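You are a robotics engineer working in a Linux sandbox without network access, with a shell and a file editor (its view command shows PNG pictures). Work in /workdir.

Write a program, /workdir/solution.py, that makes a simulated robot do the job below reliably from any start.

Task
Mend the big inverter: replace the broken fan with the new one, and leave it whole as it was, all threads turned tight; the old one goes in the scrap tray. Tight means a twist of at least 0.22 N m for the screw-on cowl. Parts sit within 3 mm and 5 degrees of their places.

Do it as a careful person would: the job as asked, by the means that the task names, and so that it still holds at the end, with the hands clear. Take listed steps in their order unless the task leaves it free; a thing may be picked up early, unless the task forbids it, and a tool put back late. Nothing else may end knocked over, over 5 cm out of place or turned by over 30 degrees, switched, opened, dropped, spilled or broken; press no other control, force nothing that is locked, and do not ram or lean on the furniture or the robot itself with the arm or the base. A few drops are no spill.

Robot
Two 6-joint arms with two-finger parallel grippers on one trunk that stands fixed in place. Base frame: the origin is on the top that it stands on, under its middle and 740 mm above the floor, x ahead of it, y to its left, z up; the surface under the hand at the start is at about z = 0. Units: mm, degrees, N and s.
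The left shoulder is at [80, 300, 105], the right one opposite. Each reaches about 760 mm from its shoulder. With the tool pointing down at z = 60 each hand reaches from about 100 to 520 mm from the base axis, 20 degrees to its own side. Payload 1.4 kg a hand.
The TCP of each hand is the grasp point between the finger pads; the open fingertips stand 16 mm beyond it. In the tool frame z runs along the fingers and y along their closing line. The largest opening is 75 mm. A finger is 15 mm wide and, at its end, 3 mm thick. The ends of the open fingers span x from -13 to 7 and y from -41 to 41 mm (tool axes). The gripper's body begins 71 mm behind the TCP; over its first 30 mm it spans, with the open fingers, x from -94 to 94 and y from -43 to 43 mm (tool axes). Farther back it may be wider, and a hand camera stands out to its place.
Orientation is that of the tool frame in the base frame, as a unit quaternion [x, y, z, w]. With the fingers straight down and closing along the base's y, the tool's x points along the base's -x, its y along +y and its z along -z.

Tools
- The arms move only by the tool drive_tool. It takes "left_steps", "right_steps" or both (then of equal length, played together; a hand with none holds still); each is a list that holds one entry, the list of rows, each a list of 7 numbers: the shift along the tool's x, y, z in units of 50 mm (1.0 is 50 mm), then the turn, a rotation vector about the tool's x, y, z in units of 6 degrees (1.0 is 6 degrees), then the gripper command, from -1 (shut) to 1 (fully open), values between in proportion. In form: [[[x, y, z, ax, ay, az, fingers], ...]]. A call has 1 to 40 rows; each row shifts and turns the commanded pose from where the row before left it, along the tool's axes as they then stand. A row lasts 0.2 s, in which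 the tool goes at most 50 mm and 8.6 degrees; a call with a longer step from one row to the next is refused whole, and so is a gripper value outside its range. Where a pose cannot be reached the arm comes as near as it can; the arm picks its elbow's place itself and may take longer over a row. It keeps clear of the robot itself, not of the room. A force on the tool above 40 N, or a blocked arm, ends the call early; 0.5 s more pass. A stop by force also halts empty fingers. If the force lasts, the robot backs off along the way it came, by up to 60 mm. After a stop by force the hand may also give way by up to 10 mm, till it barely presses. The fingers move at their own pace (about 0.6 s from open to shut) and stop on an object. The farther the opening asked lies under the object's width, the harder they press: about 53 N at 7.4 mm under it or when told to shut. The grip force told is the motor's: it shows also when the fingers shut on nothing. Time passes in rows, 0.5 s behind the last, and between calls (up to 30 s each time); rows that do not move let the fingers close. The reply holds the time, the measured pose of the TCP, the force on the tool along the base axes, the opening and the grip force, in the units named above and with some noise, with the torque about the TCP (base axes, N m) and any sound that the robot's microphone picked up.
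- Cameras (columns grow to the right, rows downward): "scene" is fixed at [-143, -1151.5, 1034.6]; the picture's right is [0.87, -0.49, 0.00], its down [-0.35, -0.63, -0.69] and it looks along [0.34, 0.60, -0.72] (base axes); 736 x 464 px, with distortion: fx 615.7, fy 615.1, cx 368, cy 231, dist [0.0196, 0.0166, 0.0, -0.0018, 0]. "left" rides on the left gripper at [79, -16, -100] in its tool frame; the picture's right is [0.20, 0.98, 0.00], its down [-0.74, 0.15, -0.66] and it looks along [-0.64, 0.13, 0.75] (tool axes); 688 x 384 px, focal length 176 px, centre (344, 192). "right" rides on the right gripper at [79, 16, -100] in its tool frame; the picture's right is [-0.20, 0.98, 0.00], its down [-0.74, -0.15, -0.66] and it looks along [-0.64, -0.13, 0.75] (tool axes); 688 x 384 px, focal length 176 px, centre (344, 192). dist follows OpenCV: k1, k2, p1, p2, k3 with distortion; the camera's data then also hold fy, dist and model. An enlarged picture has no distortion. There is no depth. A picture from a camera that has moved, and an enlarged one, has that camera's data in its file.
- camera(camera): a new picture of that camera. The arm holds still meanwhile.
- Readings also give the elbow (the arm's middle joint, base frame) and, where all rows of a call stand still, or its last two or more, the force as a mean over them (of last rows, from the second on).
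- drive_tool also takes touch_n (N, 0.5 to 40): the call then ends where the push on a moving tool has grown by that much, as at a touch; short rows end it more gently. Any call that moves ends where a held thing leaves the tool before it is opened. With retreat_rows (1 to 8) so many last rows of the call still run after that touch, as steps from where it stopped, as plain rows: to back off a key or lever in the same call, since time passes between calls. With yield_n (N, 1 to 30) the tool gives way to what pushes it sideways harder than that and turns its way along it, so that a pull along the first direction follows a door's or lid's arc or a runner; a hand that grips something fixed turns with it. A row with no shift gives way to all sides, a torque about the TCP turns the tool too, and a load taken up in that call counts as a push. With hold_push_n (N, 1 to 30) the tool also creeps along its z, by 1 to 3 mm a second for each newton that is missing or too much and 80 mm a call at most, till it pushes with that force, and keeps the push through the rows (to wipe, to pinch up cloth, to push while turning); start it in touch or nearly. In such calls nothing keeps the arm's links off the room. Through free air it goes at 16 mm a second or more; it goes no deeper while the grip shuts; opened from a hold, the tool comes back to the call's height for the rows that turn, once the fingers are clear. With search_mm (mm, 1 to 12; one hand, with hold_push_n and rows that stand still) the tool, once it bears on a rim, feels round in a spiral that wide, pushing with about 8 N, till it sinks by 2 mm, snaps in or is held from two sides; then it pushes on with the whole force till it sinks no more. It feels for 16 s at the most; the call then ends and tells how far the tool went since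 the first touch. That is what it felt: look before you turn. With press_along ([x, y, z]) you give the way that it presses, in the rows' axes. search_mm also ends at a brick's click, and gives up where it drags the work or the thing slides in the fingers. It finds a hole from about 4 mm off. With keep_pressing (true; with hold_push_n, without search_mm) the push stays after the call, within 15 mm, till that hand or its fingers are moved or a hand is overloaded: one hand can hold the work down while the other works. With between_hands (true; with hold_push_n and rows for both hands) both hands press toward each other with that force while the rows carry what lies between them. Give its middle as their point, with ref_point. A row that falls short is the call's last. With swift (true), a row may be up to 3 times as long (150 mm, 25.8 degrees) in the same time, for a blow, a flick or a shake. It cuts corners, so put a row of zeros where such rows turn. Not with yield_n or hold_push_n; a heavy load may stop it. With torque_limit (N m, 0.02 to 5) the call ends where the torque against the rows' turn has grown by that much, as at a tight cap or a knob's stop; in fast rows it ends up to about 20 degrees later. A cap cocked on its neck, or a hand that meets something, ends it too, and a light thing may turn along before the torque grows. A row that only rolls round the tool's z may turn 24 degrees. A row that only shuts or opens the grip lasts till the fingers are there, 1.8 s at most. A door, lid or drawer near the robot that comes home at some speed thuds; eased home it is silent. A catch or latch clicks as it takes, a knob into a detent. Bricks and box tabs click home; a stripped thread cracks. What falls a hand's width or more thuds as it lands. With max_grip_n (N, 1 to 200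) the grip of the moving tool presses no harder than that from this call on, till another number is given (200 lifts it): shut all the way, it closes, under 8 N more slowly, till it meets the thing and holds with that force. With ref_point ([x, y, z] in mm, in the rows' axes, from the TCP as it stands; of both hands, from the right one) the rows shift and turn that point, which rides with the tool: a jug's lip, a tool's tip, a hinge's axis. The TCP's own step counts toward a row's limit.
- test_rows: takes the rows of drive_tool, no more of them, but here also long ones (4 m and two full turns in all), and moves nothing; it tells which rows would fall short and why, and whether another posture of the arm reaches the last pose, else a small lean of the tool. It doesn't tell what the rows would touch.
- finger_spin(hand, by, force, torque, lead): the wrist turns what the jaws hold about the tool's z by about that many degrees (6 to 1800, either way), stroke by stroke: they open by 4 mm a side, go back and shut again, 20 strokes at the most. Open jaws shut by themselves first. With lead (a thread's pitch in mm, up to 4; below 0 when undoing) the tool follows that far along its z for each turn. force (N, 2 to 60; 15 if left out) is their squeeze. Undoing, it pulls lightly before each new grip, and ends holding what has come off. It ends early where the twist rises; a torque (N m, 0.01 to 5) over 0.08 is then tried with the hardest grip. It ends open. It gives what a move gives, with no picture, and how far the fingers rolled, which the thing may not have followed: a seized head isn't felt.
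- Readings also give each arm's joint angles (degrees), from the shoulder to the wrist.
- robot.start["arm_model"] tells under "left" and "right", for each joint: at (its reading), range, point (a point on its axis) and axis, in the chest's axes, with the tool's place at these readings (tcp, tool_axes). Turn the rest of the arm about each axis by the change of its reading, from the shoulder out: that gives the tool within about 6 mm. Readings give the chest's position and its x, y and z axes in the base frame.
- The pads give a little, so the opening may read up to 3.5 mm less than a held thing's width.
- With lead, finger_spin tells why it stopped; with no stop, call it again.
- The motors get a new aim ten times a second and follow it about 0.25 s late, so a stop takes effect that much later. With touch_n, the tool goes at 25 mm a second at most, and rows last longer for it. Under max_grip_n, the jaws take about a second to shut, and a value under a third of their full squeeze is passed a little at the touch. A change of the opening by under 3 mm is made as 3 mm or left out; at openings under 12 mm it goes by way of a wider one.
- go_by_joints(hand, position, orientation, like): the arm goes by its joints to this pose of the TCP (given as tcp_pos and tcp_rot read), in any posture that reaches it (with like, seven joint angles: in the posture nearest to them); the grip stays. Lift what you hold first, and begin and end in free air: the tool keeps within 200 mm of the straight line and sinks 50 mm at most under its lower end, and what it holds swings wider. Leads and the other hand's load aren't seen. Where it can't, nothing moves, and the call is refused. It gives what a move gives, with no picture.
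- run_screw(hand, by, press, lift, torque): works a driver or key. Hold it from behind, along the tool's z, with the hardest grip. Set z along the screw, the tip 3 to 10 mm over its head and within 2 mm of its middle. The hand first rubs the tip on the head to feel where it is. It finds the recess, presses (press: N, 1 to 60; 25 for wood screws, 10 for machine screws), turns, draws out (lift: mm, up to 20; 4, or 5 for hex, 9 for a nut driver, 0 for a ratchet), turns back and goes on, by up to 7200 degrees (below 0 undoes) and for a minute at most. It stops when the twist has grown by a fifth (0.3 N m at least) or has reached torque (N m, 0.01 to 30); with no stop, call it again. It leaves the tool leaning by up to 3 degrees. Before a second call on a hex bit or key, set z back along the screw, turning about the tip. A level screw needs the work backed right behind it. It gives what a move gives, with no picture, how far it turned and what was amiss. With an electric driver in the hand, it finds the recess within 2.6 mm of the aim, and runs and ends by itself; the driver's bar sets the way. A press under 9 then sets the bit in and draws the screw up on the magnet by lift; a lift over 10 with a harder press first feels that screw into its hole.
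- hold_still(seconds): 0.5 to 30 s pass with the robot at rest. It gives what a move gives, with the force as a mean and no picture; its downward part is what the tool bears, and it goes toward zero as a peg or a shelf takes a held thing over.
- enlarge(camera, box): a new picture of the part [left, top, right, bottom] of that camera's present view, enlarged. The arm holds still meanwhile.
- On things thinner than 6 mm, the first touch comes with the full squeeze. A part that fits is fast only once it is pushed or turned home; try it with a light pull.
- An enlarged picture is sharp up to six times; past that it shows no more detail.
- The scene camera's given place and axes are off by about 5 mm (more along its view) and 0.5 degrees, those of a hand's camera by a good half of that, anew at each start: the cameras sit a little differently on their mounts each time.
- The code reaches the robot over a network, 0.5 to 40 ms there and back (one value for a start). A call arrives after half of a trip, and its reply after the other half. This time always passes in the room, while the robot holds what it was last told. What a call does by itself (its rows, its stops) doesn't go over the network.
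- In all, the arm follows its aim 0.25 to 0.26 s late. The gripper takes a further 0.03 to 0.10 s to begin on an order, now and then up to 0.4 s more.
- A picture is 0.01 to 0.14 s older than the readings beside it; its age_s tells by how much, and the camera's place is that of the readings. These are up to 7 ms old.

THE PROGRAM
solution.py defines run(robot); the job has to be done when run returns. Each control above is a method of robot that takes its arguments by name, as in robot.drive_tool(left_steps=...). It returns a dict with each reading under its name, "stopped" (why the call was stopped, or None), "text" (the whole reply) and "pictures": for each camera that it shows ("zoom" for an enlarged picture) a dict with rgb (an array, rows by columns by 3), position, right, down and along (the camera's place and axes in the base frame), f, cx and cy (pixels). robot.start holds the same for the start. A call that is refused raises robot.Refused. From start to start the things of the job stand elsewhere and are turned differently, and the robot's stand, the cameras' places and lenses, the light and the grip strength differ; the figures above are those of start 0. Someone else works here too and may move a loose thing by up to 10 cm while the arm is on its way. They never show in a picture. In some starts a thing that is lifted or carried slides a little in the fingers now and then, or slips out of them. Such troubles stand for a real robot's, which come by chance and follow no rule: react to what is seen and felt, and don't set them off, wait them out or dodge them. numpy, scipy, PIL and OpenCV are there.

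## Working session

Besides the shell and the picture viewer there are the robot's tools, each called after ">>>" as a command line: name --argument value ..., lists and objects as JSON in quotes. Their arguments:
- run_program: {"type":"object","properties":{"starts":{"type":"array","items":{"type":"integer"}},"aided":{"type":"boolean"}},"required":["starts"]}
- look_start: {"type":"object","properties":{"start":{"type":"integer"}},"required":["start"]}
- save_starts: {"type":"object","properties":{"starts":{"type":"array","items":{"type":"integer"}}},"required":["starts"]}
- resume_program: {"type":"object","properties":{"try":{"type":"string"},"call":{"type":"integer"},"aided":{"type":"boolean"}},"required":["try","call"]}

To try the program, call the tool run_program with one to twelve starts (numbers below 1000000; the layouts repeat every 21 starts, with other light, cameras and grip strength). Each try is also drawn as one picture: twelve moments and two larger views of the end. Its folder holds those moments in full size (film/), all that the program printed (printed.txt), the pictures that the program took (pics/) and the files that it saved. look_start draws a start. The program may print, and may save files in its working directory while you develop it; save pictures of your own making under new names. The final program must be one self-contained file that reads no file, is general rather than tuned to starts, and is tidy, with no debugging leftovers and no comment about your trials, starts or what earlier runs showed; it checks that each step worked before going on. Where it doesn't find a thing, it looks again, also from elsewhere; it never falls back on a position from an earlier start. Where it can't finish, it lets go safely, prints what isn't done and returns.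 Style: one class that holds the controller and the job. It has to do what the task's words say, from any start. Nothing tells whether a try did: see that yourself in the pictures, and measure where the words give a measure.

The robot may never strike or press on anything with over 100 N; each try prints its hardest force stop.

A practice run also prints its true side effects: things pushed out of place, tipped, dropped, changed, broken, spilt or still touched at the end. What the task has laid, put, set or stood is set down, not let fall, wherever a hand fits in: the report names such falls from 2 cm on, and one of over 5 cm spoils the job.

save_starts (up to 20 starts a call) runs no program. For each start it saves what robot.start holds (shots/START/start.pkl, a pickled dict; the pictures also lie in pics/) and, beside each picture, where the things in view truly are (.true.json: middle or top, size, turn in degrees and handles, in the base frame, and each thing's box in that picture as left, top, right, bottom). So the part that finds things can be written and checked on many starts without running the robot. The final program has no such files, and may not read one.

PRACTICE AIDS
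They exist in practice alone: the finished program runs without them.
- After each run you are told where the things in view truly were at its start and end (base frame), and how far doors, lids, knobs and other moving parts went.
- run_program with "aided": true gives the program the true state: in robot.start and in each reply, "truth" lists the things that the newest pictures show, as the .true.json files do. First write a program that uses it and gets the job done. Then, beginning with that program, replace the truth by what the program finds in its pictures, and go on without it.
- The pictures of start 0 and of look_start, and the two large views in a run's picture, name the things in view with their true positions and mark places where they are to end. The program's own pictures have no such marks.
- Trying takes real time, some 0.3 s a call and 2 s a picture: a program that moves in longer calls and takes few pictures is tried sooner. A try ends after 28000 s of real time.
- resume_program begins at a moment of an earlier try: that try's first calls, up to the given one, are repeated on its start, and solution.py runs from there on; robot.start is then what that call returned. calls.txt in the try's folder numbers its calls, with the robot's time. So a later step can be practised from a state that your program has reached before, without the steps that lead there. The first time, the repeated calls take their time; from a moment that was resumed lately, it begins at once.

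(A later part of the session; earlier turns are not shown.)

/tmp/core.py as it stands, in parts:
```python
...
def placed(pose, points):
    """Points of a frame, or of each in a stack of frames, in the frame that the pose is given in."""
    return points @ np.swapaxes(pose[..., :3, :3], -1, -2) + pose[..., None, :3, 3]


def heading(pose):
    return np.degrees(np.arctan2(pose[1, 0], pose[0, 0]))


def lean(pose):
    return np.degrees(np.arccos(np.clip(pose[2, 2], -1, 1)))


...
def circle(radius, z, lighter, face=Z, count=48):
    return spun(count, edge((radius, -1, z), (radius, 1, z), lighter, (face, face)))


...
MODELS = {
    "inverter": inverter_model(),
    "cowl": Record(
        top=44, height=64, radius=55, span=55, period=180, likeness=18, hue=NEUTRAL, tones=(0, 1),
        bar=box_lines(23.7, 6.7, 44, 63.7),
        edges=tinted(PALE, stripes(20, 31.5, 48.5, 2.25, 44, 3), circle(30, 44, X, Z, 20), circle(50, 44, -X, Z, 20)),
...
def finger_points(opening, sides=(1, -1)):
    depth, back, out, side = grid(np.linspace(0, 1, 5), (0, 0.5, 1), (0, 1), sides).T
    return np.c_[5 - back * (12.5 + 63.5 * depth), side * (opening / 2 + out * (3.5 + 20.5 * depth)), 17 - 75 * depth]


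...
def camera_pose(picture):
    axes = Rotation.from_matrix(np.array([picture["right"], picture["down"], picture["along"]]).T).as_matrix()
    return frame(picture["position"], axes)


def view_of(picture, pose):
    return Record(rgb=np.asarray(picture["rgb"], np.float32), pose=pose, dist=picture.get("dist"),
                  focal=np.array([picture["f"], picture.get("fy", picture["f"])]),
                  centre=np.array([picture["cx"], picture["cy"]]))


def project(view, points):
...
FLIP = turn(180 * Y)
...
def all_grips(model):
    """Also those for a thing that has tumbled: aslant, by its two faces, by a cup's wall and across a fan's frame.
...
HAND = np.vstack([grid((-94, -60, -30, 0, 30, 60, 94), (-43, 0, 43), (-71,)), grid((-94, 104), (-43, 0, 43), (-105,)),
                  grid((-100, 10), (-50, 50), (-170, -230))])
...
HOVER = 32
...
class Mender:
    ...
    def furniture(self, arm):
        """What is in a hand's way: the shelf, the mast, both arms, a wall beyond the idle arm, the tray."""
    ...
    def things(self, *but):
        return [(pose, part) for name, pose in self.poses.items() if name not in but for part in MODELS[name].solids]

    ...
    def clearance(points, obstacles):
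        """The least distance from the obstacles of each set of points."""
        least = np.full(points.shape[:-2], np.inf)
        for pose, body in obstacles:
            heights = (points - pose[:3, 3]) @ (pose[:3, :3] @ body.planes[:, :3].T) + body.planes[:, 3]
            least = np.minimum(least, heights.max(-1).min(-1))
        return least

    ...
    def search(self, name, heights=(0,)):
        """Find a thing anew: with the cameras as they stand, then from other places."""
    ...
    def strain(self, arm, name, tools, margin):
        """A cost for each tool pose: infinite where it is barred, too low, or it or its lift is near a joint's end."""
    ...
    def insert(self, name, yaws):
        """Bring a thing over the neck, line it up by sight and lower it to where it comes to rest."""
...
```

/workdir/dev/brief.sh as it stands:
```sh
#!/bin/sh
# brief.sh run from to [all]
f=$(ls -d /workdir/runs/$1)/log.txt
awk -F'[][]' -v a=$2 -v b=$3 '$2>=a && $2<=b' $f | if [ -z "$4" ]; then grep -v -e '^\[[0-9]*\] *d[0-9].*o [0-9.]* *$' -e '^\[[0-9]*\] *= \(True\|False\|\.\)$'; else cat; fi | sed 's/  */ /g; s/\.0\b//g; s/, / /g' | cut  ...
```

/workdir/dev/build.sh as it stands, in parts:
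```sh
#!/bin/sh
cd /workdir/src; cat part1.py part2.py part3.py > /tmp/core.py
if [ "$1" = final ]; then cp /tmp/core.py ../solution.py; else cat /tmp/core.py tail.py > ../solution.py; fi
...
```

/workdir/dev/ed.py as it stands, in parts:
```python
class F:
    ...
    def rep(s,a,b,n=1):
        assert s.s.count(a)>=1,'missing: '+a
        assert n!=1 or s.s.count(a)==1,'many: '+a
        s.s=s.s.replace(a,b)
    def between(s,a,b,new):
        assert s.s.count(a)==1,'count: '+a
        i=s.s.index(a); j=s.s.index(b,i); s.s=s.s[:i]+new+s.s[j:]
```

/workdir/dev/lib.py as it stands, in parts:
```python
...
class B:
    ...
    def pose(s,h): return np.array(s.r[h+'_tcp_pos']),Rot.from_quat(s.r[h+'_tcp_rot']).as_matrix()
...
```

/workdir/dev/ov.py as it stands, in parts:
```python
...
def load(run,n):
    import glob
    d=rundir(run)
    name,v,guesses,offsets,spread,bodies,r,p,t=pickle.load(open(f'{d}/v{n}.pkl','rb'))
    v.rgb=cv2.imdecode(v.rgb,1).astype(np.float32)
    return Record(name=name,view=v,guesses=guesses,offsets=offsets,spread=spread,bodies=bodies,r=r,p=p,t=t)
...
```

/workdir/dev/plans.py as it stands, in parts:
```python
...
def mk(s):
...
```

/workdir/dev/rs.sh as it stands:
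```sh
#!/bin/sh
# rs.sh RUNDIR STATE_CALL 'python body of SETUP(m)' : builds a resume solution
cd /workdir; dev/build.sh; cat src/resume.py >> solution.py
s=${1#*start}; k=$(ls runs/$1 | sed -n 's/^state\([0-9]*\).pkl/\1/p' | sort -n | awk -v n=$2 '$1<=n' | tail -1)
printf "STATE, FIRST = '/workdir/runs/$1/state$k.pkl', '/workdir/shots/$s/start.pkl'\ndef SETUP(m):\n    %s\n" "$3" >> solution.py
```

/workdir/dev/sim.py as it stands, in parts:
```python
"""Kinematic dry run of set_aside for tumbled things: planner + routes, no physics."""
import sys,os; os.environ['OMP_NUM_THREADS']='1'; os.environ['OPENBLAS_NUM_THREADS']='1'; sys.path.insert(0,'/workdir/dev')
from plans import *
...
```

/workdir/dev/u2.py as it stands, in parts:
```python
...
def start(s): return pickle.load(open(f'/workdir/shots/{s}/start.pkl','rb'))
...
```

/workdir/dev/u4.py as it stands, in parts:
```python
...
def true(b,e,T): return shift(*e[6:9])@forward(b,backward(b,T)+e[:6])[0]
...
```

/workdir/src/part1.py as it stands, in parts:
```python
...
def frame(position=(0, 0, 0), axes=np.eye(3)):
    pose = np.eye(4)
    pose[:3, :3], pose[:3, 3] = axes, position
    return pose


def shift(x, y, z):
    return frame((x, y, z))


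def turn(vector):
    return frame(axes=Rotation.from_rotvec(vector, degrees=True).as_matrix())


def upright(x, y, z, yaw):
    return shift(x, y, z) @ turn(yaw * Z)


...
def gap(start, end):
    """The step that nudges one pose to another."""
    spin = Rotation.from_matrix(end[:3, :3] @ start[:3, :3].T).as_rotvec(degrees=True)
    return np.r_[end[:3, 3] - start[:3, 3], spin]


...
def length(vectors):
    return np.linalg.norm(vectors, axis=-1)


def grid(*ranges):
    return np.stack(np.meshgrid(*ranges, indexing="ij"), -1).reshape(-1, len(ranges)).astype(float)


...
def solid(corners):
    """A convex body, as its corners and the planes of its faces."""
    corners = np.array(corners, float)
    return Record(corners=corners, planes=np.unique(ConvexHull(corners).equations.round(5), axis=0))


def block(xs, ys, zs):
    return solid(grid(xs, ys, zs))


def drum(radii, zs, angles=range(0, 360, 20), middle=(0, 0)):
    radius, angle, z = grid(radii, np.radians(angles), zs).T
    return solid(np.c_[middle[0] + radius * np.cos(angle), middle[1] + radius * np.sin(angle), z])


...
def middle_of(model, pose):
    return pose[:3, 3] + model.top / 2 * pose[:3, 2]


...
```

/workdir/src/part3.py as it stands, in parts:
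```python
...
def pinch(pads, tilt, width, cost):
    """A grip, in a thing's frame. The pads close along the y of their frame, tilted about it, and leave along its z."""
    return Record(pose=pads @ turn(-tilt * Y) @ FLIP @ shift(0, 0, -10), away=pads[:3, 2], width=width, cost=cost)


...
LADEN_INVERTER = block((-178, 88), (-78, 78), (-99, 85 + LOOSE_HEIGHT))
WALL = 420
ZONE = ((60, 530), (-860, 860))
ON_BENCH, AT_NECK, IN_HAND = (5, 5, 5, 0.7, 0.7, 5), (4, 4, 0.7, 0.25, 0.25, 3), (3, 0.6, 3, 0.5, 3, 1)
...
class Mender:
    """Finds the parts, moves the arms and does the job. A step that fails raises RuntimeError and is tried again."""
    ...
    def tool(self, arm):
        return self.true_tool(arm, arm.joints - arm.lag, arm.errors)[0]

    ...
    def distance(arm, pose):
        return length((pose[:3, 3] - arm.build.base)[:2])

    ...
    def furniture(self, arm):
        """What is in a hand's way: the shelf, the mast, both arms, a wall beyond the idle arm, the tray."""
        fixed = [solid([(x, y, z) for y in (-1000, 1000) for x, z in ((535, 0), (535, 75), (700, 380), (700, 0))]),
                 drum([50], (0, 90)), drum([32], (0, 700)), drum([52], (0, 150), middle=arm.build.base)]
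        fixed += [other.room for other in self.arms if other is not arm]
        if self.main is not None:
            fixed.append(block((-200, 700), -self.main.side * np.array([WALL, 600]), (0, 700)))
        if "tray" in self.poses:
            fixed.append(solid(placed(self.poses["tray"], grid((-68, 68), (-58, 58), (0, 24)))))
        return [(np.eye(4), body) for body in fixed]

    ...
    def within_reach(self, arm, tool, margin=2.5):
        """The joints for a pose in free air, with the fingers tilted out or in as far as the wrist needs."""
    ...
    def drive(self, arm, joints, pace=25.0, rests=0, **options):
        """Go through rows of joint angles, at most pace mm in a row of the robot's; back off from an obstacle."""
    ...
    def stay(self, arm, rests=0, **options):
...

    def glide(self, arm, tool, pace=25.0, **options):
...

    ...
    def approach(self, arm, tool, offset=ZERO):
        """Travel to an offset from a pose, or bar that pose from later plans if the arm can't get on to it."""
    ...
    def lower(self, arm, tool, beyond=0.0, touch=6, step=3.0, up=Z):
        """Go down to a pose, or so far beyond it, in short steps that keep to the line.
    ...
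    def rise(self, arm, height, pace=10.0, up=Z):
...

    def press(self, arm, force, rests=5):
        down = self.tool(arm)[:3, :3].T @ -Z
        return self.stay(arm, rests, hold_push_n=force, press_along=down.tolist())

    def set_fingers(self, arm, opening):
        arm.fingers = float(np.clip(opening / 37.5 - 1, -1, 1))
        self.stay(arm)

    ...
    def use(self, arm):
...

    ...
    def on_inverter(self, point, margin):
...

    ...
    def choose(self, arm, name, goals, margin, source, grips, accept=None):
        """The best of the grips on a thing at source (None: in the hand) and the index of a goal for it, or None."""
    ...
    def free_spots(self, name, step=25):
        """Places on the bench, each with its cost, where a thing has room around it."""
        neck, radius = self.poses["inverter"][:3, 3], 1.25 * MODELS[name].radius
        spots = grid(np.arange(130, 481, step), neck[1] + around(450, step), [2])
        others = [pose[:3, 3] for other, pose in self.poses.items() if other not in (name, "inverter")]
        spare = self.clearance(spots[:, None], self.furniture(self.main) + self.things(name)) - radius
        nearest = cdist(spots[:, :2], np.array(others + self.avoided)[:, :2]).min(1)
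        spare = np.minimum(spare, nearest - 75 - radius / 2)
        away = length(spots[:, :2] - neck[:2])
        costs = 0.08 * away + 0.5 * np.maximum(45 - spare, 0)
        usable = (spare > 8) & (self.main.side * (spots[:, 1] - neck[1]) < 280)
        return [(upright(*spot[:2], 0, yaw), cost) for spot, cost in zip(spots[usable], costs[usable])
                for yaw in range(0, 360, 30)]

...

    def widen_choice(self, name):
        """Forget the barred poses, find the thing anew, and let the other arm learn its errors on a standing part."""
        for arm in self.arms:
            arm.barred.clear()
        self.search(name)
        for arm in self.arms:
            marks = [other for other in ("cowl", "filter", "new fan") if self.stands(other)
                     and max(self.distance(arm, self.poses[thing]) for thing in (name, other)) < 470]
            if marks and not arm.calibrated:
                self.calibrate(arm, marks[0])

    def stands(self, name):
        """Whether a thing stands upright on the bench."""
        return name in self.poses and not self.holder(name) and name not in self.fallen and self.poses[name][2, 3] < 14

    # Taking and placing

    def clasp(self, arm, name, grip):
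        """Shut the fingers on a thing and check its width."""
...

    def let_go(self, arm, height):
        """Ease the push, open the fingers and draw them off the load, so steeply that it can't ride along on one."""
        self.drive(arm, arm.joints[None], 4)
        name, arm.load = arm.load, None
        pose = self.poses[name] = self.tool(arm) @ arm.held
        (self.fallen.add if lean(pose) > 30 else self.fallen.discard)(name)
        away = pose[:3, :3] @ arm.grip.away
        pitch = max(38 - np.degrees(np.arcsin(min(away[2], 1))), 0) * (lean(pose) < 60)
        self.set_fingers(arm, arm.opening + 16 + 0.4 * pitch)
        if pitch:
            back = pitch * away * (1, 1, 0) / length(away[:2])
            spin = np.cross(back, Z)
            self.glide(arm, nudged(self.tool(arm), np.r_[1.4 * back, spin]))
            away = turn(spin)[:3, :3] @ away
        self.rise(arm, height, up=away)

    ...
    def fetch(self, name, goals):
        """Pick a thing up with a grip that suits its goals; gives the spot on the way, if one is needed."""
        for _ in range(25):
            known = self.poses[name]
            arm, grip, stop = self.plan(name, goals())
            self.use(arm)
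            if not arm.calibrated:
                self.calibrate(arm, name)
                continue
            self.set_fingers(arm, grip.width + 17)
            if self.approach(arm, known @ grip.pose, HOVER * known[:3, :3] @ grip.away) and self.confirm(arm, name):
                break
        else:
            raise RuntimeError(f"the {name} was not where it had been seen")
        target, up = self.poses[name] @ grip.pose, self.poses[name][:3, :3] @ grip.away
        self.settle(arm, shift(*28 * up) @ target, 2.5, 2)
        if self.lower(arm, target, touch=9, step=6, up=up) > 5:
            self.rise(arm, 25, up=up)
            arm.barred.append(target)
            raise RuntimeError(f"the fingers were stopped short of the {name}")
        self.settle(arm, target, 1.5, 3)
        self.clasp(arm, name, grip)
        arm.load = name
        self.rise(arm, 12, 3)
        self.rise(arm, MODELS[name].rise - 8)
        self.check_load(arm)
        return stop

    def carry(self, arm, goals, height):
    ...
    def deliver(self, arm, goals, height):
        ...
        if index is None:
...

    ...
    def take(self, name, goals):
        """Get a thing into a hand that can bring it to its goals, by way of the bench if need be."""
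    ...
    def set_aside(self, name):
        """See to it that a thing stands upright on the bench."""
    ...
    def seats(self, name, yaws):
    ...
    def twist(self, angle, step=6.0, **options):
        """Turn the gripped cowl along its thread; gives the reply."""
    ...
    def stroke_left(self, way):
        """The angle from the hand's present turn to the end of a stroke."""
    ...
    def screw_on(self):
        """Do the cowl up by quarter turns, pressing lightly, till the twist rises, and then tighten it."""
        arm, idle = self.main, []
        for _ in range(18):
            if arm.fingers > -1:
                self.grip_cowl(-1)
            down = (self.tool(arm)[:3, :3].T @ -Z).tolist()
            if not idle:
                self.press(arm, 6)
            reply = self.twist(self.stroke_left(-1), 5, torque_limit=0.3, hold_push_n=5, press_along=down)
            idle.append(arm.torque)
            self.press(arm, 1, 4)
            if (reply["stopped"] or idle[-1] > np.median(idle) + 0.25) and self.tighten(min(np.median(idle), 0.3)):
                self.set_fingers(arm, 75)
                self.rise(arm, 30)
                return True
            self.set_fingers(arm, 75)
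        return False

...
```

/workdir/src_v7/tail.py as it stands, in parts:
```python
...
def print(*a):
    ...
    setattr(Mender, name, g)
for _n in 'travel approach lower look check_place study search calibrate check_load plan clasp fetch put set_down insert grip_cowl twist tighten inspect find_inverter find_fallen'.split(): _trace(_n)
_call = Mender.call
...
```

View /workdir/runs/053_start128/film/11_412s.png

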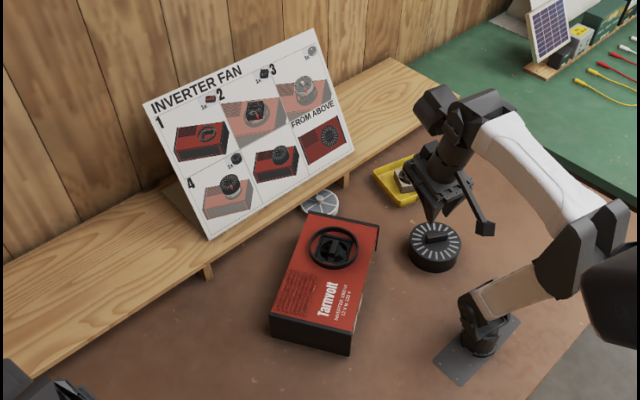

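```bash
cd /workdir; grep -h "leaflet" -A0 shots/2/pics/000_scene.true.json | head -3 | cut -c1-300; python - <<'EOF'
import json,glob
for s in range(21):
    for f in sorted(glob.glob(f'/workdir/shots/{s}/pics/*.true.json')):
        d=json.load(open(f)); d=d if isinstance(d,list) else d.get('things',d)
        t=[t for t in d if t['name']=='leaflet']
        if t: print(s,{k:v for k,v in t[0].items() if k not in('name','box')}); break
EOF
```

```text
{"time_s": 0.0, "things": [{"name": "big inverter", "centre": [338.0, -162.0, 49.0], "size": [266.0, 156.0, 98.0], "yaw": -58.0, "tilt": 0, "foot_top_z": [0.0, 98.0], "box": [305, 202, 429, 314]}, {"name": "new fan", "centre": [451.0, 57.0, 21.0], "size": [60.0, 60.0, 41.0], "yaw": 173.0, "tilt": 0,
0 {'centre': [644.0, -352.0, 203.0], 'size': [420.0, 193.0, 265.0], 'yaw': -91.0, 'tilt': 0, 'foot_top_z': [70.0, 335.0]}
1 {'centre': [655.0, -217.0, 203.0], 'size': [420.0, 193.0, 265.0], 'yaw': -90.0, 'tilt': 0, 'foot_top_z': [70.0, 335.0]}
2 {'centre': [650.0, -243.0, 203.0], 'size': [420.0, 193.0, 265.0], 'yaw': -91.0, 'tilt': 0, 'foot_top_z': [70.0, 335.0]}
4 {'centre': [654.0, -164.0, 203.0], 'size': [420.0, 193.0, 265.0], 'yaw': -87.0, 'tilt': 0, 'foot_top_z': [70.0, 335.0]}
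5 {'centre': [648.0, -319.0, 203.0], 'size': [420.0, 193.0, 265.0], 'yaw': -89.0, 'tilt': 0, 'foot_top_z': [70.0, 335.0]}
6 {'centre': [658.0, -331.0, 203.0], 'size': [420.0, 193.0, 265.0], 'yaw': -92.0, 'tilt': 0, 'foot_top_z': [70.0, 335.0]}
7 {'centre': [657.0, -190.0, 203.0], 'size': [420.0, 193.0, 265.0], 'yaw': -91.0, 'tilt': 0, 'foot_top_z': [70.0, 335.0]}
8 {'centre': [658.0, -163.0, 203.0], 'size': [420.0, 193.0, 265.0], 'yaw': -92.0, 'tilt': 0, 'foot_top_z': [70.0, 335.0]}
9 {'centre': [645.0, -235.0, 203.0], 'size': [420.0, 193.0, 265.0], 'yaw': -93.0, 'tilt': 0, 'foot_top_z': [70.0, 335.0]}
10 {'centre': [646.0, -137.0, 203.0], 'size': [420.0, 193.0, 265.0], 'yaw': -89.0, 'tilt': 0, 'foot_top_z': [70.0, 335.0]}
13 {'centre': [649.0, -361.0, 203.0], 'size': [420.0, 193.0, 265.0], 'yaw': -87.0, 'tilt': 0, 'foot_top_z': [70.0, 335.0]}
14 {'centre': [657.0, -87.0, 203.0], 'size': [420.0, 193.0, 265.0], 'yaw': -93.0, 'tilt': 0, 'foot_top_z': [70.0, 335.0]}
16 {'centre': [645.0, 218.0, 203.0], 'size': [420.0, 193.0, 265.0], 'yaw': -92.0, 'tilt': 0, 'foot_top_z': [70.0, 335.0]}
17 {'centre': [654.0, -52.0, 203.0], 'size': [420.0, 193.0, 265.0], 'yaw': -93.0, 'tilt': 0, 'foot_top_z': [70.0, 335.0]}
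18 {'centre': [633.0, -240.0, 203.0], 'size': [420.0, 193.0, 265.0], 'yaw': -90.0, 'tilt': 0, 'foot_top_z': [70.0, 335.0]}
19 {'centre': [647.0, -354.0, 203.0], 'size': [420.0, 193.0, 265.0], 'yaw': -94.0, 'tilt': 0, 'foot_top_z': [70.0, 335.0]}
20 {'centre': [641.0, -268.0, 203.0], 'size': [420.0, 193.0, 265.0], 'yaw': -90.0, 'tilt': 0, 'foot_top_z': [70.0, 335.0]}
```

```bash
cd /workdir; cat > dev/moves.py <<'EOF'
import re,glob,sys,numpy as np
n=0;hit=0
for f in sorted(glob.glob('/workdir/runs/0[2-9]*/log.txt')):
    txt=open(f).read()
    if 'INJECT' in txt or 'Done: find the parts' not in txt or 'truth (' not in txt: continue
    n+=1; last={}; out=[]
    for l in txt.split('\n'):
        m=re.search(r'clasp \w+ ([a-z ]+?) grip',l)
        if m: last.pop(m[1],None); continue
        m=re.search(r'^\[(\d+)\] +v\d+ ([a-z ]+?) (OK|FAIL).*truth \(\[(.*?), (.*?)\], (.*?), (.*?), (.*?)\)',l)
        if m:
            name=m[2]; p=np.array([float(m[i]) for i in(4,5,6,7,8)])
            if 'slid' in l: last.pop(name,None); continue
            if name in last and np.hypot(*(p-last[name])[:2])>12 and abs(p[2]-last[name][2])<3: out.append(f'{name}@{m[1]} {np.hypot(*(p-last[name])[:2]):.0f} y{(p[3]-last[name][3]+180)%360-180:.0f}')
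            last[name]=p
    if out: hit+=1; print(f[14:-8],out,end=' | ')
print('\n',hit,n)
EOF
python dev/moves.py; cat > /tmp/t3.py <<'EOF'
import sys,pickle; sys.path.insert(0,'/tmp')
from core import *
m=object.__new__(Mender); vars(m).update(pickle.load(open('/workdir/runs/053_start128/state357.pkl','rb')))
arm=m.main; p=m.poses['filter']; F=m.furniture(arm)
for g in all_grips(MODELS['filter']):
    if g.width!=17: continue
    s=m.strain(arm,'filter',(p@g.pose)[None],3)[0]
    if np.isfinite(s):
        r=[]
        for pts in (HAND,finger_points(34)):
            P=placed(p,np.vstack([placed(g.pose,pts)+k*g.away for k in(0,HOVER)])); r+=[round(float(m.clearance(P,F[:1]))),round(float(m.clearance(P,m.things('filter'))))]
        if min(r)>-14: print(round(heading(p@g.pose@FLIP)),round(180-lean(g.pose)),r)
EOF
python /tmp/t3.py
```

```text
021_start5 ['new fan@229 55 y-4'] | 021_start9 ['filter@305 100 y-1'] | 023_start11 ['old fan@260 78 y2'] | 023_start20 ['new fan@228 59 y0'] | 024_start21 ['cowl@326 73 y0'] | 024_start22 ['new fan@260 74 y-3'] | 024_start23 ['new fan@280 53 y0'] | 024_start30 ['filter@291 70 y-1'] | 037_start100 ['new fan@264 53 y-1'] | 037_start91 ['cowl@375 64 y0'] | 037_start93 ['inverter@200 32 y43'] | 051_start104 ['filter@294 96 y-2'] | 051_start106 ['cowl@358 78 y-2'] | 051_start110 ['filter@312 67 y-1', 'filter@314 28 y0'] | 051_start111 ['new fan@250 76 y0'] | 053_start128 ['filter@335 75 y-1'] | 
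 16 91
-1 30 [8, -13, -6, 35]
29 45 [22, 23, -8, 46]
29 52 [34, 23, -7, 46]
59 52 [9, 0, -13, 58]
-121 45 [10, 12, -10, 55]
-121 30 [-6, 32, -10, 57]
```

```bash
cd /workdir; cat > /tmp/t4.py <<'EOF'
import sys,pickle; sys.path.insert(0,'/tmp')
from core import *
ims=[]
for s in (0,2,11,18,20,6):
    st=pickle.load(open(f'/workdir/shots/{s}/start.pkl','rb')); pic=st['pictures']['scene']; v=view_of(pic,camera_pose(pic))
    im=cv2.resize(np.ascontiguousarray(pic['rgb'][...,::-1]),None,fx=2,fy=2)
    for x,c in((530,(0,0,255)),(550,(0,255,0)),(570,(255,0,0))):
        for y in range(-700,400,40):
            p=(project(v,np.array([[x,y,70.]]))[0]*2+.5).astype(int); cv2.circle(im,tuple(map(int,p)),2,c,-1)
    c=(project(v,np.array([[550,-300 if s!=11 else 200,70.]]))[0]*2).astype(int); x0,y0=np.clip(c-(250,180),0,(1472-500,928-360)); ims.append(im[y0:y0+360,x0:x0+500])
cv2.imwrite('/workdir/pics/a.png',np.vstack([np.hstack(ims[:3]),np.hstack(ims[3:])]))
EOF
python /tmp/t4.py
```

```text
(no output)
```

View /workdir/pics/a.png

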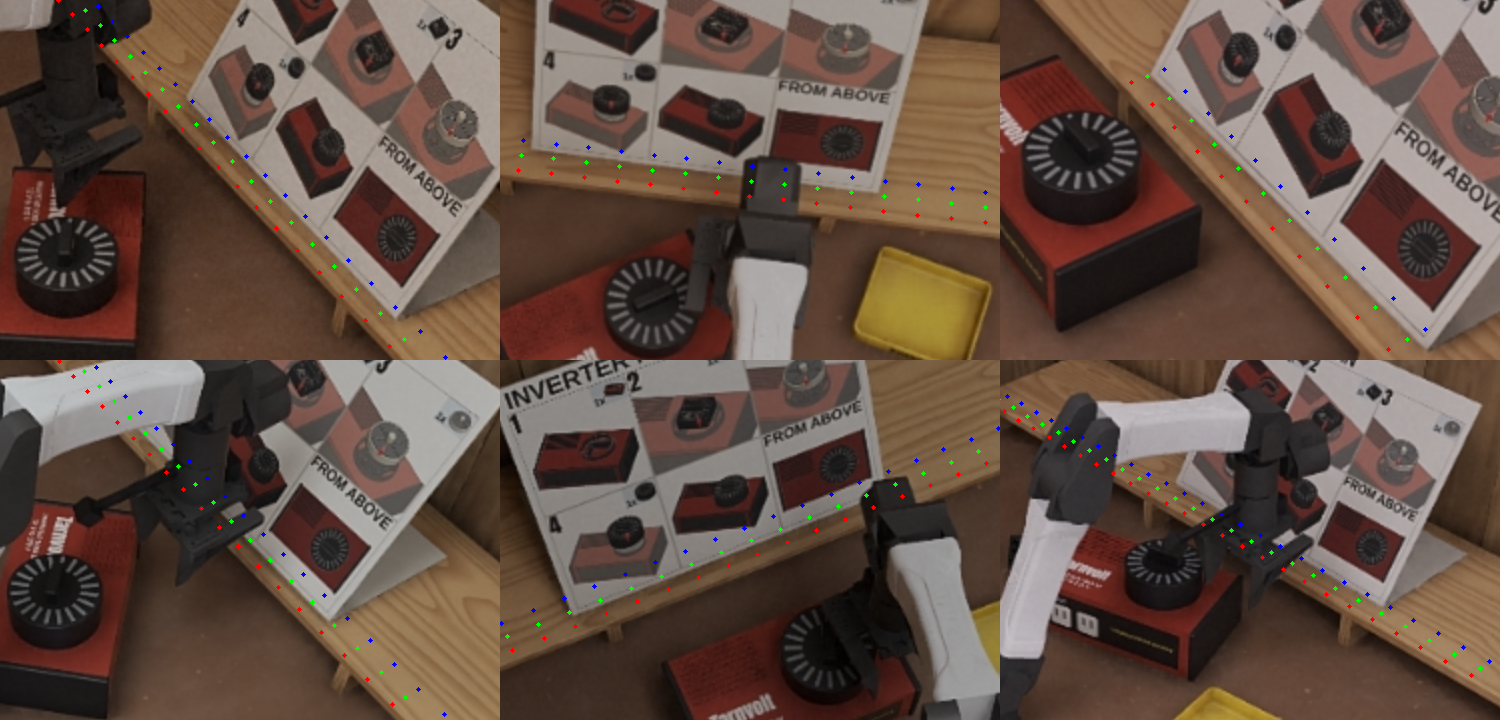

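```bash
cd /workdir
cat > dev/mc.py <<'EOF'
"""Monte Carlo: parts moved by the other worker; can they still be taken?"""
import sys,os; os.environ['OMP_NUM_THREADS']='1'; os.environ['OPENBLAS_NUM_THREADS']='1'; sys.path.insert(0,'/workdir/dev')
from sim import *
import copy
class Dry2(Dry):
    def calibrate(s,arm,name): arm.calibrated=True; s.out.append('cal')
    def settle(s,arm,tool,*a): s.glide(arm,tool)
def job(a):
    s,N=a; rng=np.random.default_rng(s); m=mk(s); m.__class__=Dry2; m.rng=rng; m.out=[]; m.bad=0; m.low=99; m.main.calibrated=True
    for a in m.arms: m.drive(a,m.within_reach(a,a.home)[None])
    res=[]; spots={}
    for n in('cowl','filter'):
        m.poses[n]=m.poses['inverter']@shift(0,0,MODELS[n].seat); m.set_aside(n); spots[n]=m.poses[n][:2,3].round().tolist()
    m.poses['old fan']=m.poses['tray']@shift(0,0,4)
    for n,yaws in(('new fan',[(0,0),(180,0)]),('filter',[(y,0) for y in range(0,360,60)]),('cowl',[(y,0) for y in range(0,360,15)])):
        pts=np.vstack([p.corners for p in MODELS[n].solids]); 
        for k in range(N+1):
            for _ in range(200):
                p=frame(turn(rng.uniform(0,360)*Z)[:3,0]*rng.uniform(50,100)*(k>0))@m.poses[n]
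                P=placed(p,pts); fixed=[(np.eye(4),drum([50],(0,90)))]+[(np.eye(4),drum([45],(0,90),middle=a.build.base)) for a in m.arms]
                if k==0 or m.clearance(P,m.things(n)+fixed)>5 and m.clearance(p[None,:3,3]+10*Z,m.things(n))>25 and P[:,0].min()>20 and abs(P[:,1]).max()<(850 if P[0,1]*m.main.side>0 else 440): break
            d=copy.deepcopy(m); d.poses[n]=p; d.out=[]; ok=0
            for _ in range(3):
                try: arm=d.take(n,lambda:d.seats(n,yaws)); d.deliver(arm,d.seats(n,yaws),45); ok=1; break
                except RuntimeError as e: d.out.append('!'+str(e)[:14])
            res.append((s,n,ok,p[:2,3].round().astype(int).tolist(),' '.join(d.out),k))
        m.poses[n]=m.poses['inverter']@shift(0,0,MODELS[n].seat)
    return res,spots
if __name__=='__main__':
    from multiprocessing import Pool
    N=int(sys.argv[1]); L=[int(x) for x in sys.argv[2:]] or range(21); tot={}
    with Pool(2) as P:
        for res,spots in P.imap(job,[(s,N) for s in L]):
            print(res[0][0],*[f'{n[0]}{p[0]:.0f},{p[1]:.0f}' for n,p in spots.items()],'nom',[r[4] for r in res if r[5]==0][0],'|',*[f'{r[1][0]}{r[3][0]},{r[3][1]}{r[4][-15:][:9]}' for r in res if not r[2]][:6],flush=True)
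            for r in res: tot.setdefault(r[1],[]).append(r[2])
    print({n:f'{len(v)-sum(v)}/{len(v)}' for n,v in tot.items()})
EOF
cat > /tmp/e1.py <<'EOF'
import sys; sys.path.insert(0,'/workdir/dev')
from ed import F
with F('part3.py') as f:
    f.between('''        """What is in a hand's way''','''        fixed += [other.room''','''        """What is in a hand's way: the shelf and its leaflet, the mast, both arms, a wall by the idle arm, the tray."""
        fixed = [block((SHELF, 700), (-1000, 1000), (45, 72)),
                 solid([(x, y, z) for y in (-1000, 1000) for x, z in ((530, 0), (530, 70), (720, 380), (720, 0))]),
                 drum([50], (0, 90)), drum([32], (0, 700)), drum([52], (0, 150), middle=arm.build.base)]
''')
    f.rep('WALL = 420\n','SHELF, WALL = 505, 420\n')
EOF
python /tmp/e1.py; dev/build.sh; nproc; time python dev/mc.py 16
```

```text
2
0 c380,-528 f155,-153 nom w36 |
1 c155,-96 f280,-396 nom w12 |
2 c255,-400 f430,-350 nom w36 | n533,40!no grip  n520,1!no grip  n498,2!no grip  n514,6!no grip  n487,-9!no grip  f503,-405!no grip 
3 c405,-572 f155,-472 nom w36 | c480,-546!no grip 
4 c230,-372 f405,-397 nom w12 |
5 c130,-494 f205,-194 nom w12 |
6 c405,-481 f205,-356 nom w36 | c482,-540!no grip  c488,-506!no grip 
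7 c255,-13 f380,-363 nom w12 |
8 c255,-397 f405,-97 nom w36 | n488,-5!no grip  n509,31!no grip  n519,67!no grip  n504,111!no grip  n516,100!no grip  n495,22!no grip 
9 c380,-394 f155,-144 nom w12 |
10 c230,30 f355,-320 nom w12 |
11 c380,76 f230,376 nom w36>0 w36 | n142,263!no grip 
12 c305,-421 f180,-21 nom w36 | n143,-250!no grip  n132,-229!no grip 
13 c380,-498 f155,-148 nom w12 |
14 c155,-121 f255,-396 nom w12 |
15 c230,-194 f230,-394 nom w36 |
16 c230,135 f405,510 nom w12 |
17 c155,-137 f230,13 nom cal w36>0 w12 |
18 c380,-448 f180,-448 nom w12 |
19 c155,-474 f380,-499 nom w36 |
20 c130,-484 f180,-209 nom w36 |
{'new fan': '16/357', 'filter': '9/357', 'cowl': '3/357'}
real	2m49.304s
user	5m32.536s
sys	0m0.667s
```

```bash
cd /workdir; cat > /tmp/e1.py <<'EOF'
import sys; sys.path.insert(0,'/workdir/dev')
from ed import F
with F('part3.py') as f:
    f.rep('ZONE = ((60, 530)','ZONE = ((60, 570)')
    f.rep('''        costs = 0.08 * away + 0.5 * np.maximum(45 - spare, 0)
''','''        costs = 0.08 * away + 0.5 * np.maximum(45 - spare, 0) + 0.6 * np.maximum(spots[:, 0] - (SHELF - 140), 0)
''')
    f.between('''    def widen_choice(self, name):''','''    def stands(self, name):''','''    def widen_choice(self, name):
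        """Find a thing anew; if that shows nothing new, get the other arm ready, or else drag it into the open."""
        known = self.poses[name]
        for arm in self.arms:
            arm.barred.clear()
        self.search(name)
        if length(gap(known, self.poses[name])) > 15:
            return
        for arm in self.arms:
            marks = [other for other in ("cowl", "filter", "new fan") if self.stands(other)
                     and max(self.distance(arm, self.poses[thing]) for thing in (name, other)) < 470]
            if marks and not arm.calibrated:
                return self.calibrate(arm, marks[0])
        for arm in self.arms:
            if arm.calibrated and self.drag(arm, name):
                return self.search(name)

''')
    f.rep('''    def let_go(self, arm, height):''','''    def drag(self, arm, name):
        """Slide a thing to a free spot with the shut fingertips on its top; tells whether there was a way to."""
        model, source = MODELS[name], self.poses[name]
        corners, middle = placed(source, model.solids[0].corners), middle_of(model, source)
        tops = corners[corners[:, 2] > corners[:, 2].max() - 4]
        touches = [pinch(np.linalg.inv(source) @ upright(*point + 0.15 * (middle - point) + 9 * Z, yaw), tilt, 0, 0)
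                   for point in tops for yaw, tilt in grid(range(0, 360, 30), (-25, 0, 25, 45))]
        steps = [spot[:3, 3] - middle * (1, 1, 0) for spot, _ in self.free_spots(name) if heading(spot) == 0]
        goals = [(shift(*step) @ source, length(step)) for step in steps if 50 < length(step) < 150
                 and self.clearance(middle + np.outer((0.3, 0.6), step), self.things(name)) > model.radius - 5]
        for _ in range(10):
            choice = self.choose(arm, name, goals, 3, source, touches)
            if choice is None or self.on_inverter(middle, 0):
                break
            start, end = (pose @ choice[0].pose for pose in (source, goals[choice[1]][0]))
            self.use(arm)
            self.set_fingers(arm, 0)
            if self.approach(arm, start, HOVER * Z):
                self.lower(arm, start, 10)
                self.drive(arm, self.line(arm, self.tool(arm), gap(start, end)[:3])[1:], 5, **self.pushing(arm, 5))
                self.rise(arm, 70)
                self.set_fingers(arm, 75)
                return True
        return False

    def let_go(self, arm, height):''')
    f.between('''    def press(self, arm, force, rests=5):''','''    def set_fingers''','''    def pushing(self, arm, force):
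        """The options for a move during which the hand pushes downward."""
        return {"hold_push_n": force, "press_along": (self.tool(arm)[:3, :3].T @ -Z).tolist()}

''')
    f.rep('''            down = (self.tool(arm)[:3, :3].T @ -Z).tolist()
            if not idle:
                self.press(arm, 6)
            reply = self.twist(self.stroke_left(-1), 5, torque_limit=0.3, hold_push_n=5, press_along=down)
            idle.append(arm.torque)
            self.press(arm, 1, 4)
''','''            if not idle:
                self.stay(arm, 5, **self.pushing(arm, 6))
            reply = self.twist(self.stroke_left(-1), 5, torque_limit=0.3, **self.pushing(arm, 5))
            idle.append(arm.torque)
            self.stay(arm, 4, **self.pushing(arm, 1))
''')
    f.rep('''        arm.load = name
        self.rise(arm, 12, 3)
''','''        arm.load = name
        under_shelf = placed(self.poses[name], MODELS[name].solids[0].corners)[:, 0].max() + 5 - SHELF
        if under_shelf > 0 and middle_of(MODELS[name], self.poses[name])[2] < 60:
            self.glide(arm, shift(-under_shelf, 0, 3) @ self.tool(arm), 4)
        self.rise(arm, 12, 3)
''')
EOF
python /tmp/e1.py; grep -n "self.press(" src/part3.py; dev/build.sh; python - <<'EOF'
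import re
s=open('/workdir/dev/mc.py').read()
s=s.replace("    def settle(","""    def drag(s,arm,name):
        s.t0=None; r=Mender.drag(s,arm,name)
        if r: s.poses[name]=shift(*s.step)@s.poses[name]; s.out.append('drag')
        return r
    def line(s,arm,tool,step):
        if abs(step[2])<1 and length(step)>40: s.step=step*.8
        return Mender.line(s,arm,tool,step)
    def settle(""")
open('/workdir/dev/mc.py','w').write(s)
EOF
time python dev/mc.py 16
```

```text
0 c355,-553 f155,-153 nom w36 |
1 c155,-96 f280,-396 nom w12 |
2 c255,-400 f205,-250 nom w36 | n533,40!no grip 
3 c155,-472 f355,-547 nom w36 |
4 c230,-372 f155,3 nom w12 |
5 c130,-494 f205,-194 nom w12 |
6 c205,-356 f155,-81 nom w36 |
7 c255,-13 f355,-363 nom w12 |
8 c255,-397 f205,78 nom w36 | n543,38!no grip 
9 c155,-144 f230,-369 nom w12 |
10 c230,30 f355,-320 nom w12 |
11 c355,76 f230,376 nom w36>0 w36 |
12 c305,-421 f180,-21 nom w36 |
13 c155,-123 f355,-498 nom w12 |
14 c155,-121 f255,-396 nom w12 |
15 c230,-194 f230,-394 nom w36 |
16 c230,135 f180,510 nom w12 |
17 c155,-137 f230,13 nom cal w36>0 w12 |
18 c355,-473 f180,-448 nom w12 |
19 c155,-474 f205,-249 nom w36 |
20 c130,-484 f180,-209 nom w36 |
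{'new fan': '2/357', 'filter': '0/357', 'cowl': '0/357'}
real	3m4.787s
user	5m58.431s
sys	0m0.535s
```

>>> save_starts --starts '[128]'

```text
shots/128: start.pkl, pics/000_scene.true.json, pics/000_right.true.json, pics/000_left.true.json
```

```bash
cd /workdir; sed -i "s/find_inverter find_fallen'/find_inverter find_fallen drag'/" src/tail.py; dev/rs.sh 053_start128 335 "m.search('filter'); m.attempt(m.fit_filter); m.withdraw()"; sed -n 333,340p runs/053_start128/calls.txt
```

```text
333 397.6 s drive_tool
334 398.3 s drive_tool
335 398.3 s enlarge
336 399.1 s camera
337 399.3 s enlarge
338 399.9 s camera
339 400.0 s enlarge
340 400.6 s camera
```

>>> resume_program --try "053_start128" --call 335 --aided true

```text
start 128: the program ran to its end; ended at 482 s after 75 calls; force stops 0; side effects: none; picture: runs/055_start128/film.png
truly, at the start (base frame, mm): big inverter middle [338.0, -162.0, 49.0], turned -58.0 degrees; new fan middle [451.0, 57.0, 21.0], turned 173.0 degrees; screw-on cowl middle [362.0, -200.0, 118.0], turned -58.0 degrees; mend scrap top [431.0, -522.0, 4.0], turned -104.0 degrees; scrap tray middle [431.0, -522.0, 15.0], turned -104.0 degrees; leaflet middle [650.0, -243.0, 203.0], turned -91.0 degrees
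truly, at the end (base frame, mm): big inverter middle [338.0, -162.0, 49.0], turned -58.0 degrees; dust filter middle [364.0, -200.0, 102.0], turned -59.0 degrees; new fan middle [362.0, -200.0, 76.0], turned 122.0 degrees; screw-on cowl middle [256.0, -402.0, 32.0], turned -120.0 degrees; broken fan middle [429.0, -523.0, 25.0], turned -30.0 degrees; mend scrap top [431.0, -522.0, 4.0], turned -104.0 degrees; scrap tray middle [431.0, -522.0, 15.0], turned -104.0 degrees; leaflet middle [650.0, -243.0, 203.0], turned -91.0 degrees
Setback: no grip on the filter was within reach.
```

```bash
cd /workdir; dev/brief.sh 055_start128 0 42 all | cut -c1-140 | grep -v "= True" | head -64
```

```text
[0] search filter
[1] check_place right filter [ 508. -308. 0.] <458.3 -349.3 2.1 y-90.1 l0.3>
[2] v1 filter OK <522.4 -307.2 1.7 y-90.8 l0.3> 0.90 86 truth ([522 -309] 0 -91 0)
[2] STEP fit_filter real 411s
[2] insert filter ((-0.20 0) (59.80 30) (119.80 30) (179.80 30) (239.80 30) (299.80 30))
[2] fetch filter .
[2] plan filter ((<363.6 -199.9 85.9 y-58.1 l0.2> 0) (<363.6 -199.9 85.9 y1.9 l0.2> 30) (<363.6 -199.9 85.9 y61.9 l0.2> 30) (<363.6 -199.9 8
[2] search filter
[3] check_place right filter [ 508. -308. 0.] <524.4 -306.9 0 y-90.8 l0>
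[4] v2 filter OK <522.1 -307.5 1.7 y-90.8 l0.3> 0.91 86 truth ([522 -309] 0 -91 0)
[4] drag left filter
[4] = False
[4] drag right filter
[5] d1 <458.8 -347.9 72.4 y0.1 l10.3> e [ 1. 0.6 0.4 0.3 -0.3 0. ] F [5.2 -1 0] Tz -0.04 o 0 
[5] approach right <484.2 -317 35.6 y-120 l25> [ 0. 0. 32.]
[7] d20 <484.7 -316.2 70.8 y-117.3 l25.1> e [ 0.7 0.8 -1.6 -0.3 -0.8 2.1] F [5.9 -0.9 0.1] Tz 0.01 o 0 
[8] d1 <485.2 -316.5 67.9 y-118.5 l25.4> e [ 1.2 0.5 0.3 0.2 -0.6 1. ] F [1.3 -0.4 0.2] Tz 0 o 0 
[8] lower right <484.2 -317 35.6 y-120 l25> 10
[9] d2 <484.9 -316.5 65.5 y-119.4 l25.5> e [ 0.7 1.8 0.1 0.1 -0.4 0.7] F [3.5 -2.3 -0.9] Tz 0.1 o 0 
[10] d2 <484.3 -316.5 63.3 y-120.3 l25.4> e [ 0.1 0.8 1.1 0.5 0. -0.2] F [5.1 -3.3 0] Tz 0.03 o 0 
[11] d2 <484.3 -316.5 61.5 y-120.3 l25.4> e [ 0.1 0.4 2.3 0.5 -0.1 -0.2] F [-1.2 1.1 0.4] Tz 0.02 o 0 
[12] d3 <485.1 -316.7 59 y-120.3 l25.4> e [ 0.8 -0.2 1.9 0.2 -0. -0.2] F [0.3 -0.6 1.6] Tz 0.03 o 0 
[13] d3 <484.4 -317 54.9 y-120.1 l25> e [ 0.2 0.8 1.1 -0. -0.1 -0.1] F [0.9 -0.5 2.5] Tz 0.02 o 0 
[14] d2 <485 -317.2 51.8 y-120.1 l25.1> e [ 0.8 -0.2 0.8 -0.1 -0.3 -0.2] F [0.2 -0.6 1.9] Tz 0.01 o 0 
[15] d2 <484.2 -316.7 48.2 y-120.1 l25> e [-0.1 0.3 -0. -0. -0.1 -0.2] F [-0.3 1.4 2.7] Tz 0.05 o 0 
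[16] d2 <485.2 -317 44.8 y-120.2 l25> e [ 0.8 -1.4 -0.5 0. 0. -0.1] F [-2 0.8 0.6] Tz -0.03 o 0 
[17] d2 <483.8 -316.6 42.6 y-120.2 l24.9> e [-0.5 -0.1 -0. 0. 0.4 -0.1] F [-0.4 -0.4 2.8] Tz -0.06 o 0 
[18] d2 <483.1 -316.4 38.7 y-119.9 l24.9> e [-1.2 0.1 -1. -0.1 0. 0. ] F [1.4 -0.5 0.5] Tz -0.07 o 0 
[19] d2 <483.9 -316.7 37.6 y-119.8 l25> e [-0.2 0.5 0.7 -0.1 -0.1 0. ] F [-4.2 2.6 1] Tz -0.05 o 0 
[20] d2 <483.9 -316.9 35.5 y-120 l25.2> e [-0.2 0.4 1.9 0.4 -0.3 0.1] F [1.6 -1.5 5] Tz -0.07 o 0 
[21] d2 <486.5 -315.1 35.8 y-119.7 l26.5> e [ 2.3 1.9 4.6 1.1 -1. 0.1] F [2.9 -1.8 1.6] Tz 0.02 o 0 STOP row 2 the force on the tool changed
[22] d4 <486.4 -315.1 34.7 y-119.7 l26.5> e [ 2.3 2.9 6.2 1.1 -1. 0.2] F [2.2 -4 6.6] Tz -0.01 o 0 
[23] d4 <487 -313.9 35.7 y-119.7 l27.1> e [ 2.8 2.4 10.1 1.7 -1.3 0.1] F [-0.2 -0.6 3.4] Tz -0.01 o 0 STOP row 3 the force on the tool chang
[24] d6 <486.8 -313.6 34 y-119.6 l27.2> e [ 2.7 3.4 8.3 1.7 -1.4 0.2] F [-5.5 -0.1 7.3] Tz -0.03 o 0 
[24] = -1.68
[25] d21 <405.8 -351.1 33.6 y-119 l31.8> e [13.1 4.8 -0.4 2.9 -3.9 -0.6] F [5.6 0.2 6.3] Tz -0.08 o 0 
[26] d10 <398.6 -353 88.7 y-119.4 l27.5> e [ -7.2 -0.3 -15.4 -3.1 3.6 1. ] F [0.2 0 -2.7] Tz 0.04 o 0 
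[27] d1 <397.6 -352.3 90.1 y-119.3 l27.5> e [ -8.1 0.3 -14. -3.1 3.6 0.9] F [0.7 -1.6 -1.9] Tz 0.03 o 75 
[27] search filter
[28] check_place right filter [ 440. -336. 0.] <524.1 -307.2 0 y-90.8 l0>
[29] v3 filter OK <437.8 -344 1.5 y-91 l0.4> 0.94 145 truth ([438 -345] 0 -91 0)
[29] PRINT Setback: no grip on the filter was within reach.
[29] TRUTH [('big inverter' [338 -162] 0 -58 0) ('dust filter' [438 -345] 0 -91 0) ('new fan' [362 -200] 55 122 0) ('screw-on cowl' [256 -40
[29] insert filter ((-0.20 0) (59.80 30) (119.80 30) (179.80 30) (239.80 30) (299.80 30))
[29] fetch filter .
[29] plan filter ((<363.6 -199.9 85.9 y-58.1 l0.2> 0) (<363.6 -199.9 85.9 y1.9 l0.2> 30) (<363.6 -199.9 85.9 y61.9 l0.2> 30) (<363.6 -199.9 
[29] = (right grip(w17 c1 phi10) None)
[30] d1 <397.6 -352.3 90.3 y-119.3 l27.5> e [ -8.1 0.3 -13.8 -3.1 3.6 0.8] F [3.6 -3.2 0.4] Tz 0.05 o 33.6 
[30] approach right <436.2 -344 39.8 y-1 l10> [ 0. 0. 32.]
[32] d33 <427.8 -343.7 74.6 y-1.2 l7> e [ -8.3 0.1 -15.6 -2.8 3.6 -0.3] F [-6.8 0.9 -2] Tz -0.05 o 33.6 
[33] d3 <433.1 -345.6 87.2 y-0.1 l8.9> e [-3.3 -3.9 -3.1 -1.1 1.2 0.3] F [0.3 1.3 -1.6] Tz -0.07 o 33.6 
[34] d2 <431.4 -344.6 72.6 y-0.2 l8.7> e [-5. -2.1 0.8 -0.7 1.3 0.6] F [2.9 1.1 -0.2] Tz -0.1 o 33.6 
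[35] d1 <437.2 -344.9 71.4 y-0.4 l10.1> e [ 0.9 -1.6 -0.4 -0.3 -0.1 0.5] F [3.2 0.3 1.4] Tz 0.02 o 33.6 
[35] look right filter 22
[36] v4 filter OK <439 -344.7 1.3 y-91.1 l0.3> 0.87 114 truth ([438 -345] 0 -91 0)
[36] lower right <437.4 -344.5 41.2 y-1.1 l9.8>
[37] d2 <438.4 -344.6 67.5 y-0.4 l10.5> e [ 1. 0.2 1. -0.1 -0.7 0.7] F [0.5 -0.3 2.5] Tz 0.06 o 33.6 
[38] d2 <438.8 -344.2 61.2 y-0.9 l10> e [ 1.3 0. -0.1 0.1 -0.1 0.1] F [-0.2 0.2 3.2] Tz 0.04 o 33.6 
[39] d2 <437.8 -344.1 55.4 y-1.3 l9.5> e [ 0.4 0.2 -0.9 0.2 0.3 -0.2] F [1.2 0.1 1.8] Tz 0.01 o 33.6 
[40] d2 <436.8 -344 51.4 y-1.3 l9.5> e [-0.6 0.6 0.2 0.2 0.3 -0.2] F [2.9 -0.1 1.9] Tz 0.04 o 33.6 
[41] d2 <437.1 -343.9 45.8 y-1.3 l9.9> e [-0.3 1. -0.4 0.2 -0. -0.1] F [4 -0.2 2.2] Tz -0.01 o 33.6 
[42] d2 <437.9 -344 42 y-1.3 l10> e [ 0.5 0.3 0.9 0.2 -0.1 -0.3] F [-0.5 0.8 1.3] Tz 0.03 o 33.6 
[42] = 0.89
[42] clasp right filter grip(w17 c1 phi10)
```

```bash
cd /workdir; cat > /tmp/e1.py <<'EOF'
import sys; sys.path.insert(0,'/workdir/dev')
from ed import F
with F('part3.py') as f:
    f.rep('''                self.rise(arm, 70)
                self.set_fingers(arm, 75)
''','''                self.rise(arm, 60)
                self.settle(arm, shift(0, 0, 70) @ end, 3, 3)
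                self.set_fingers(arm, 75)
''')
EOF
python /tmp/e1.py; dev/build.sh; awk 'length>120' src/part[123].py
```

```text
(no output)
```

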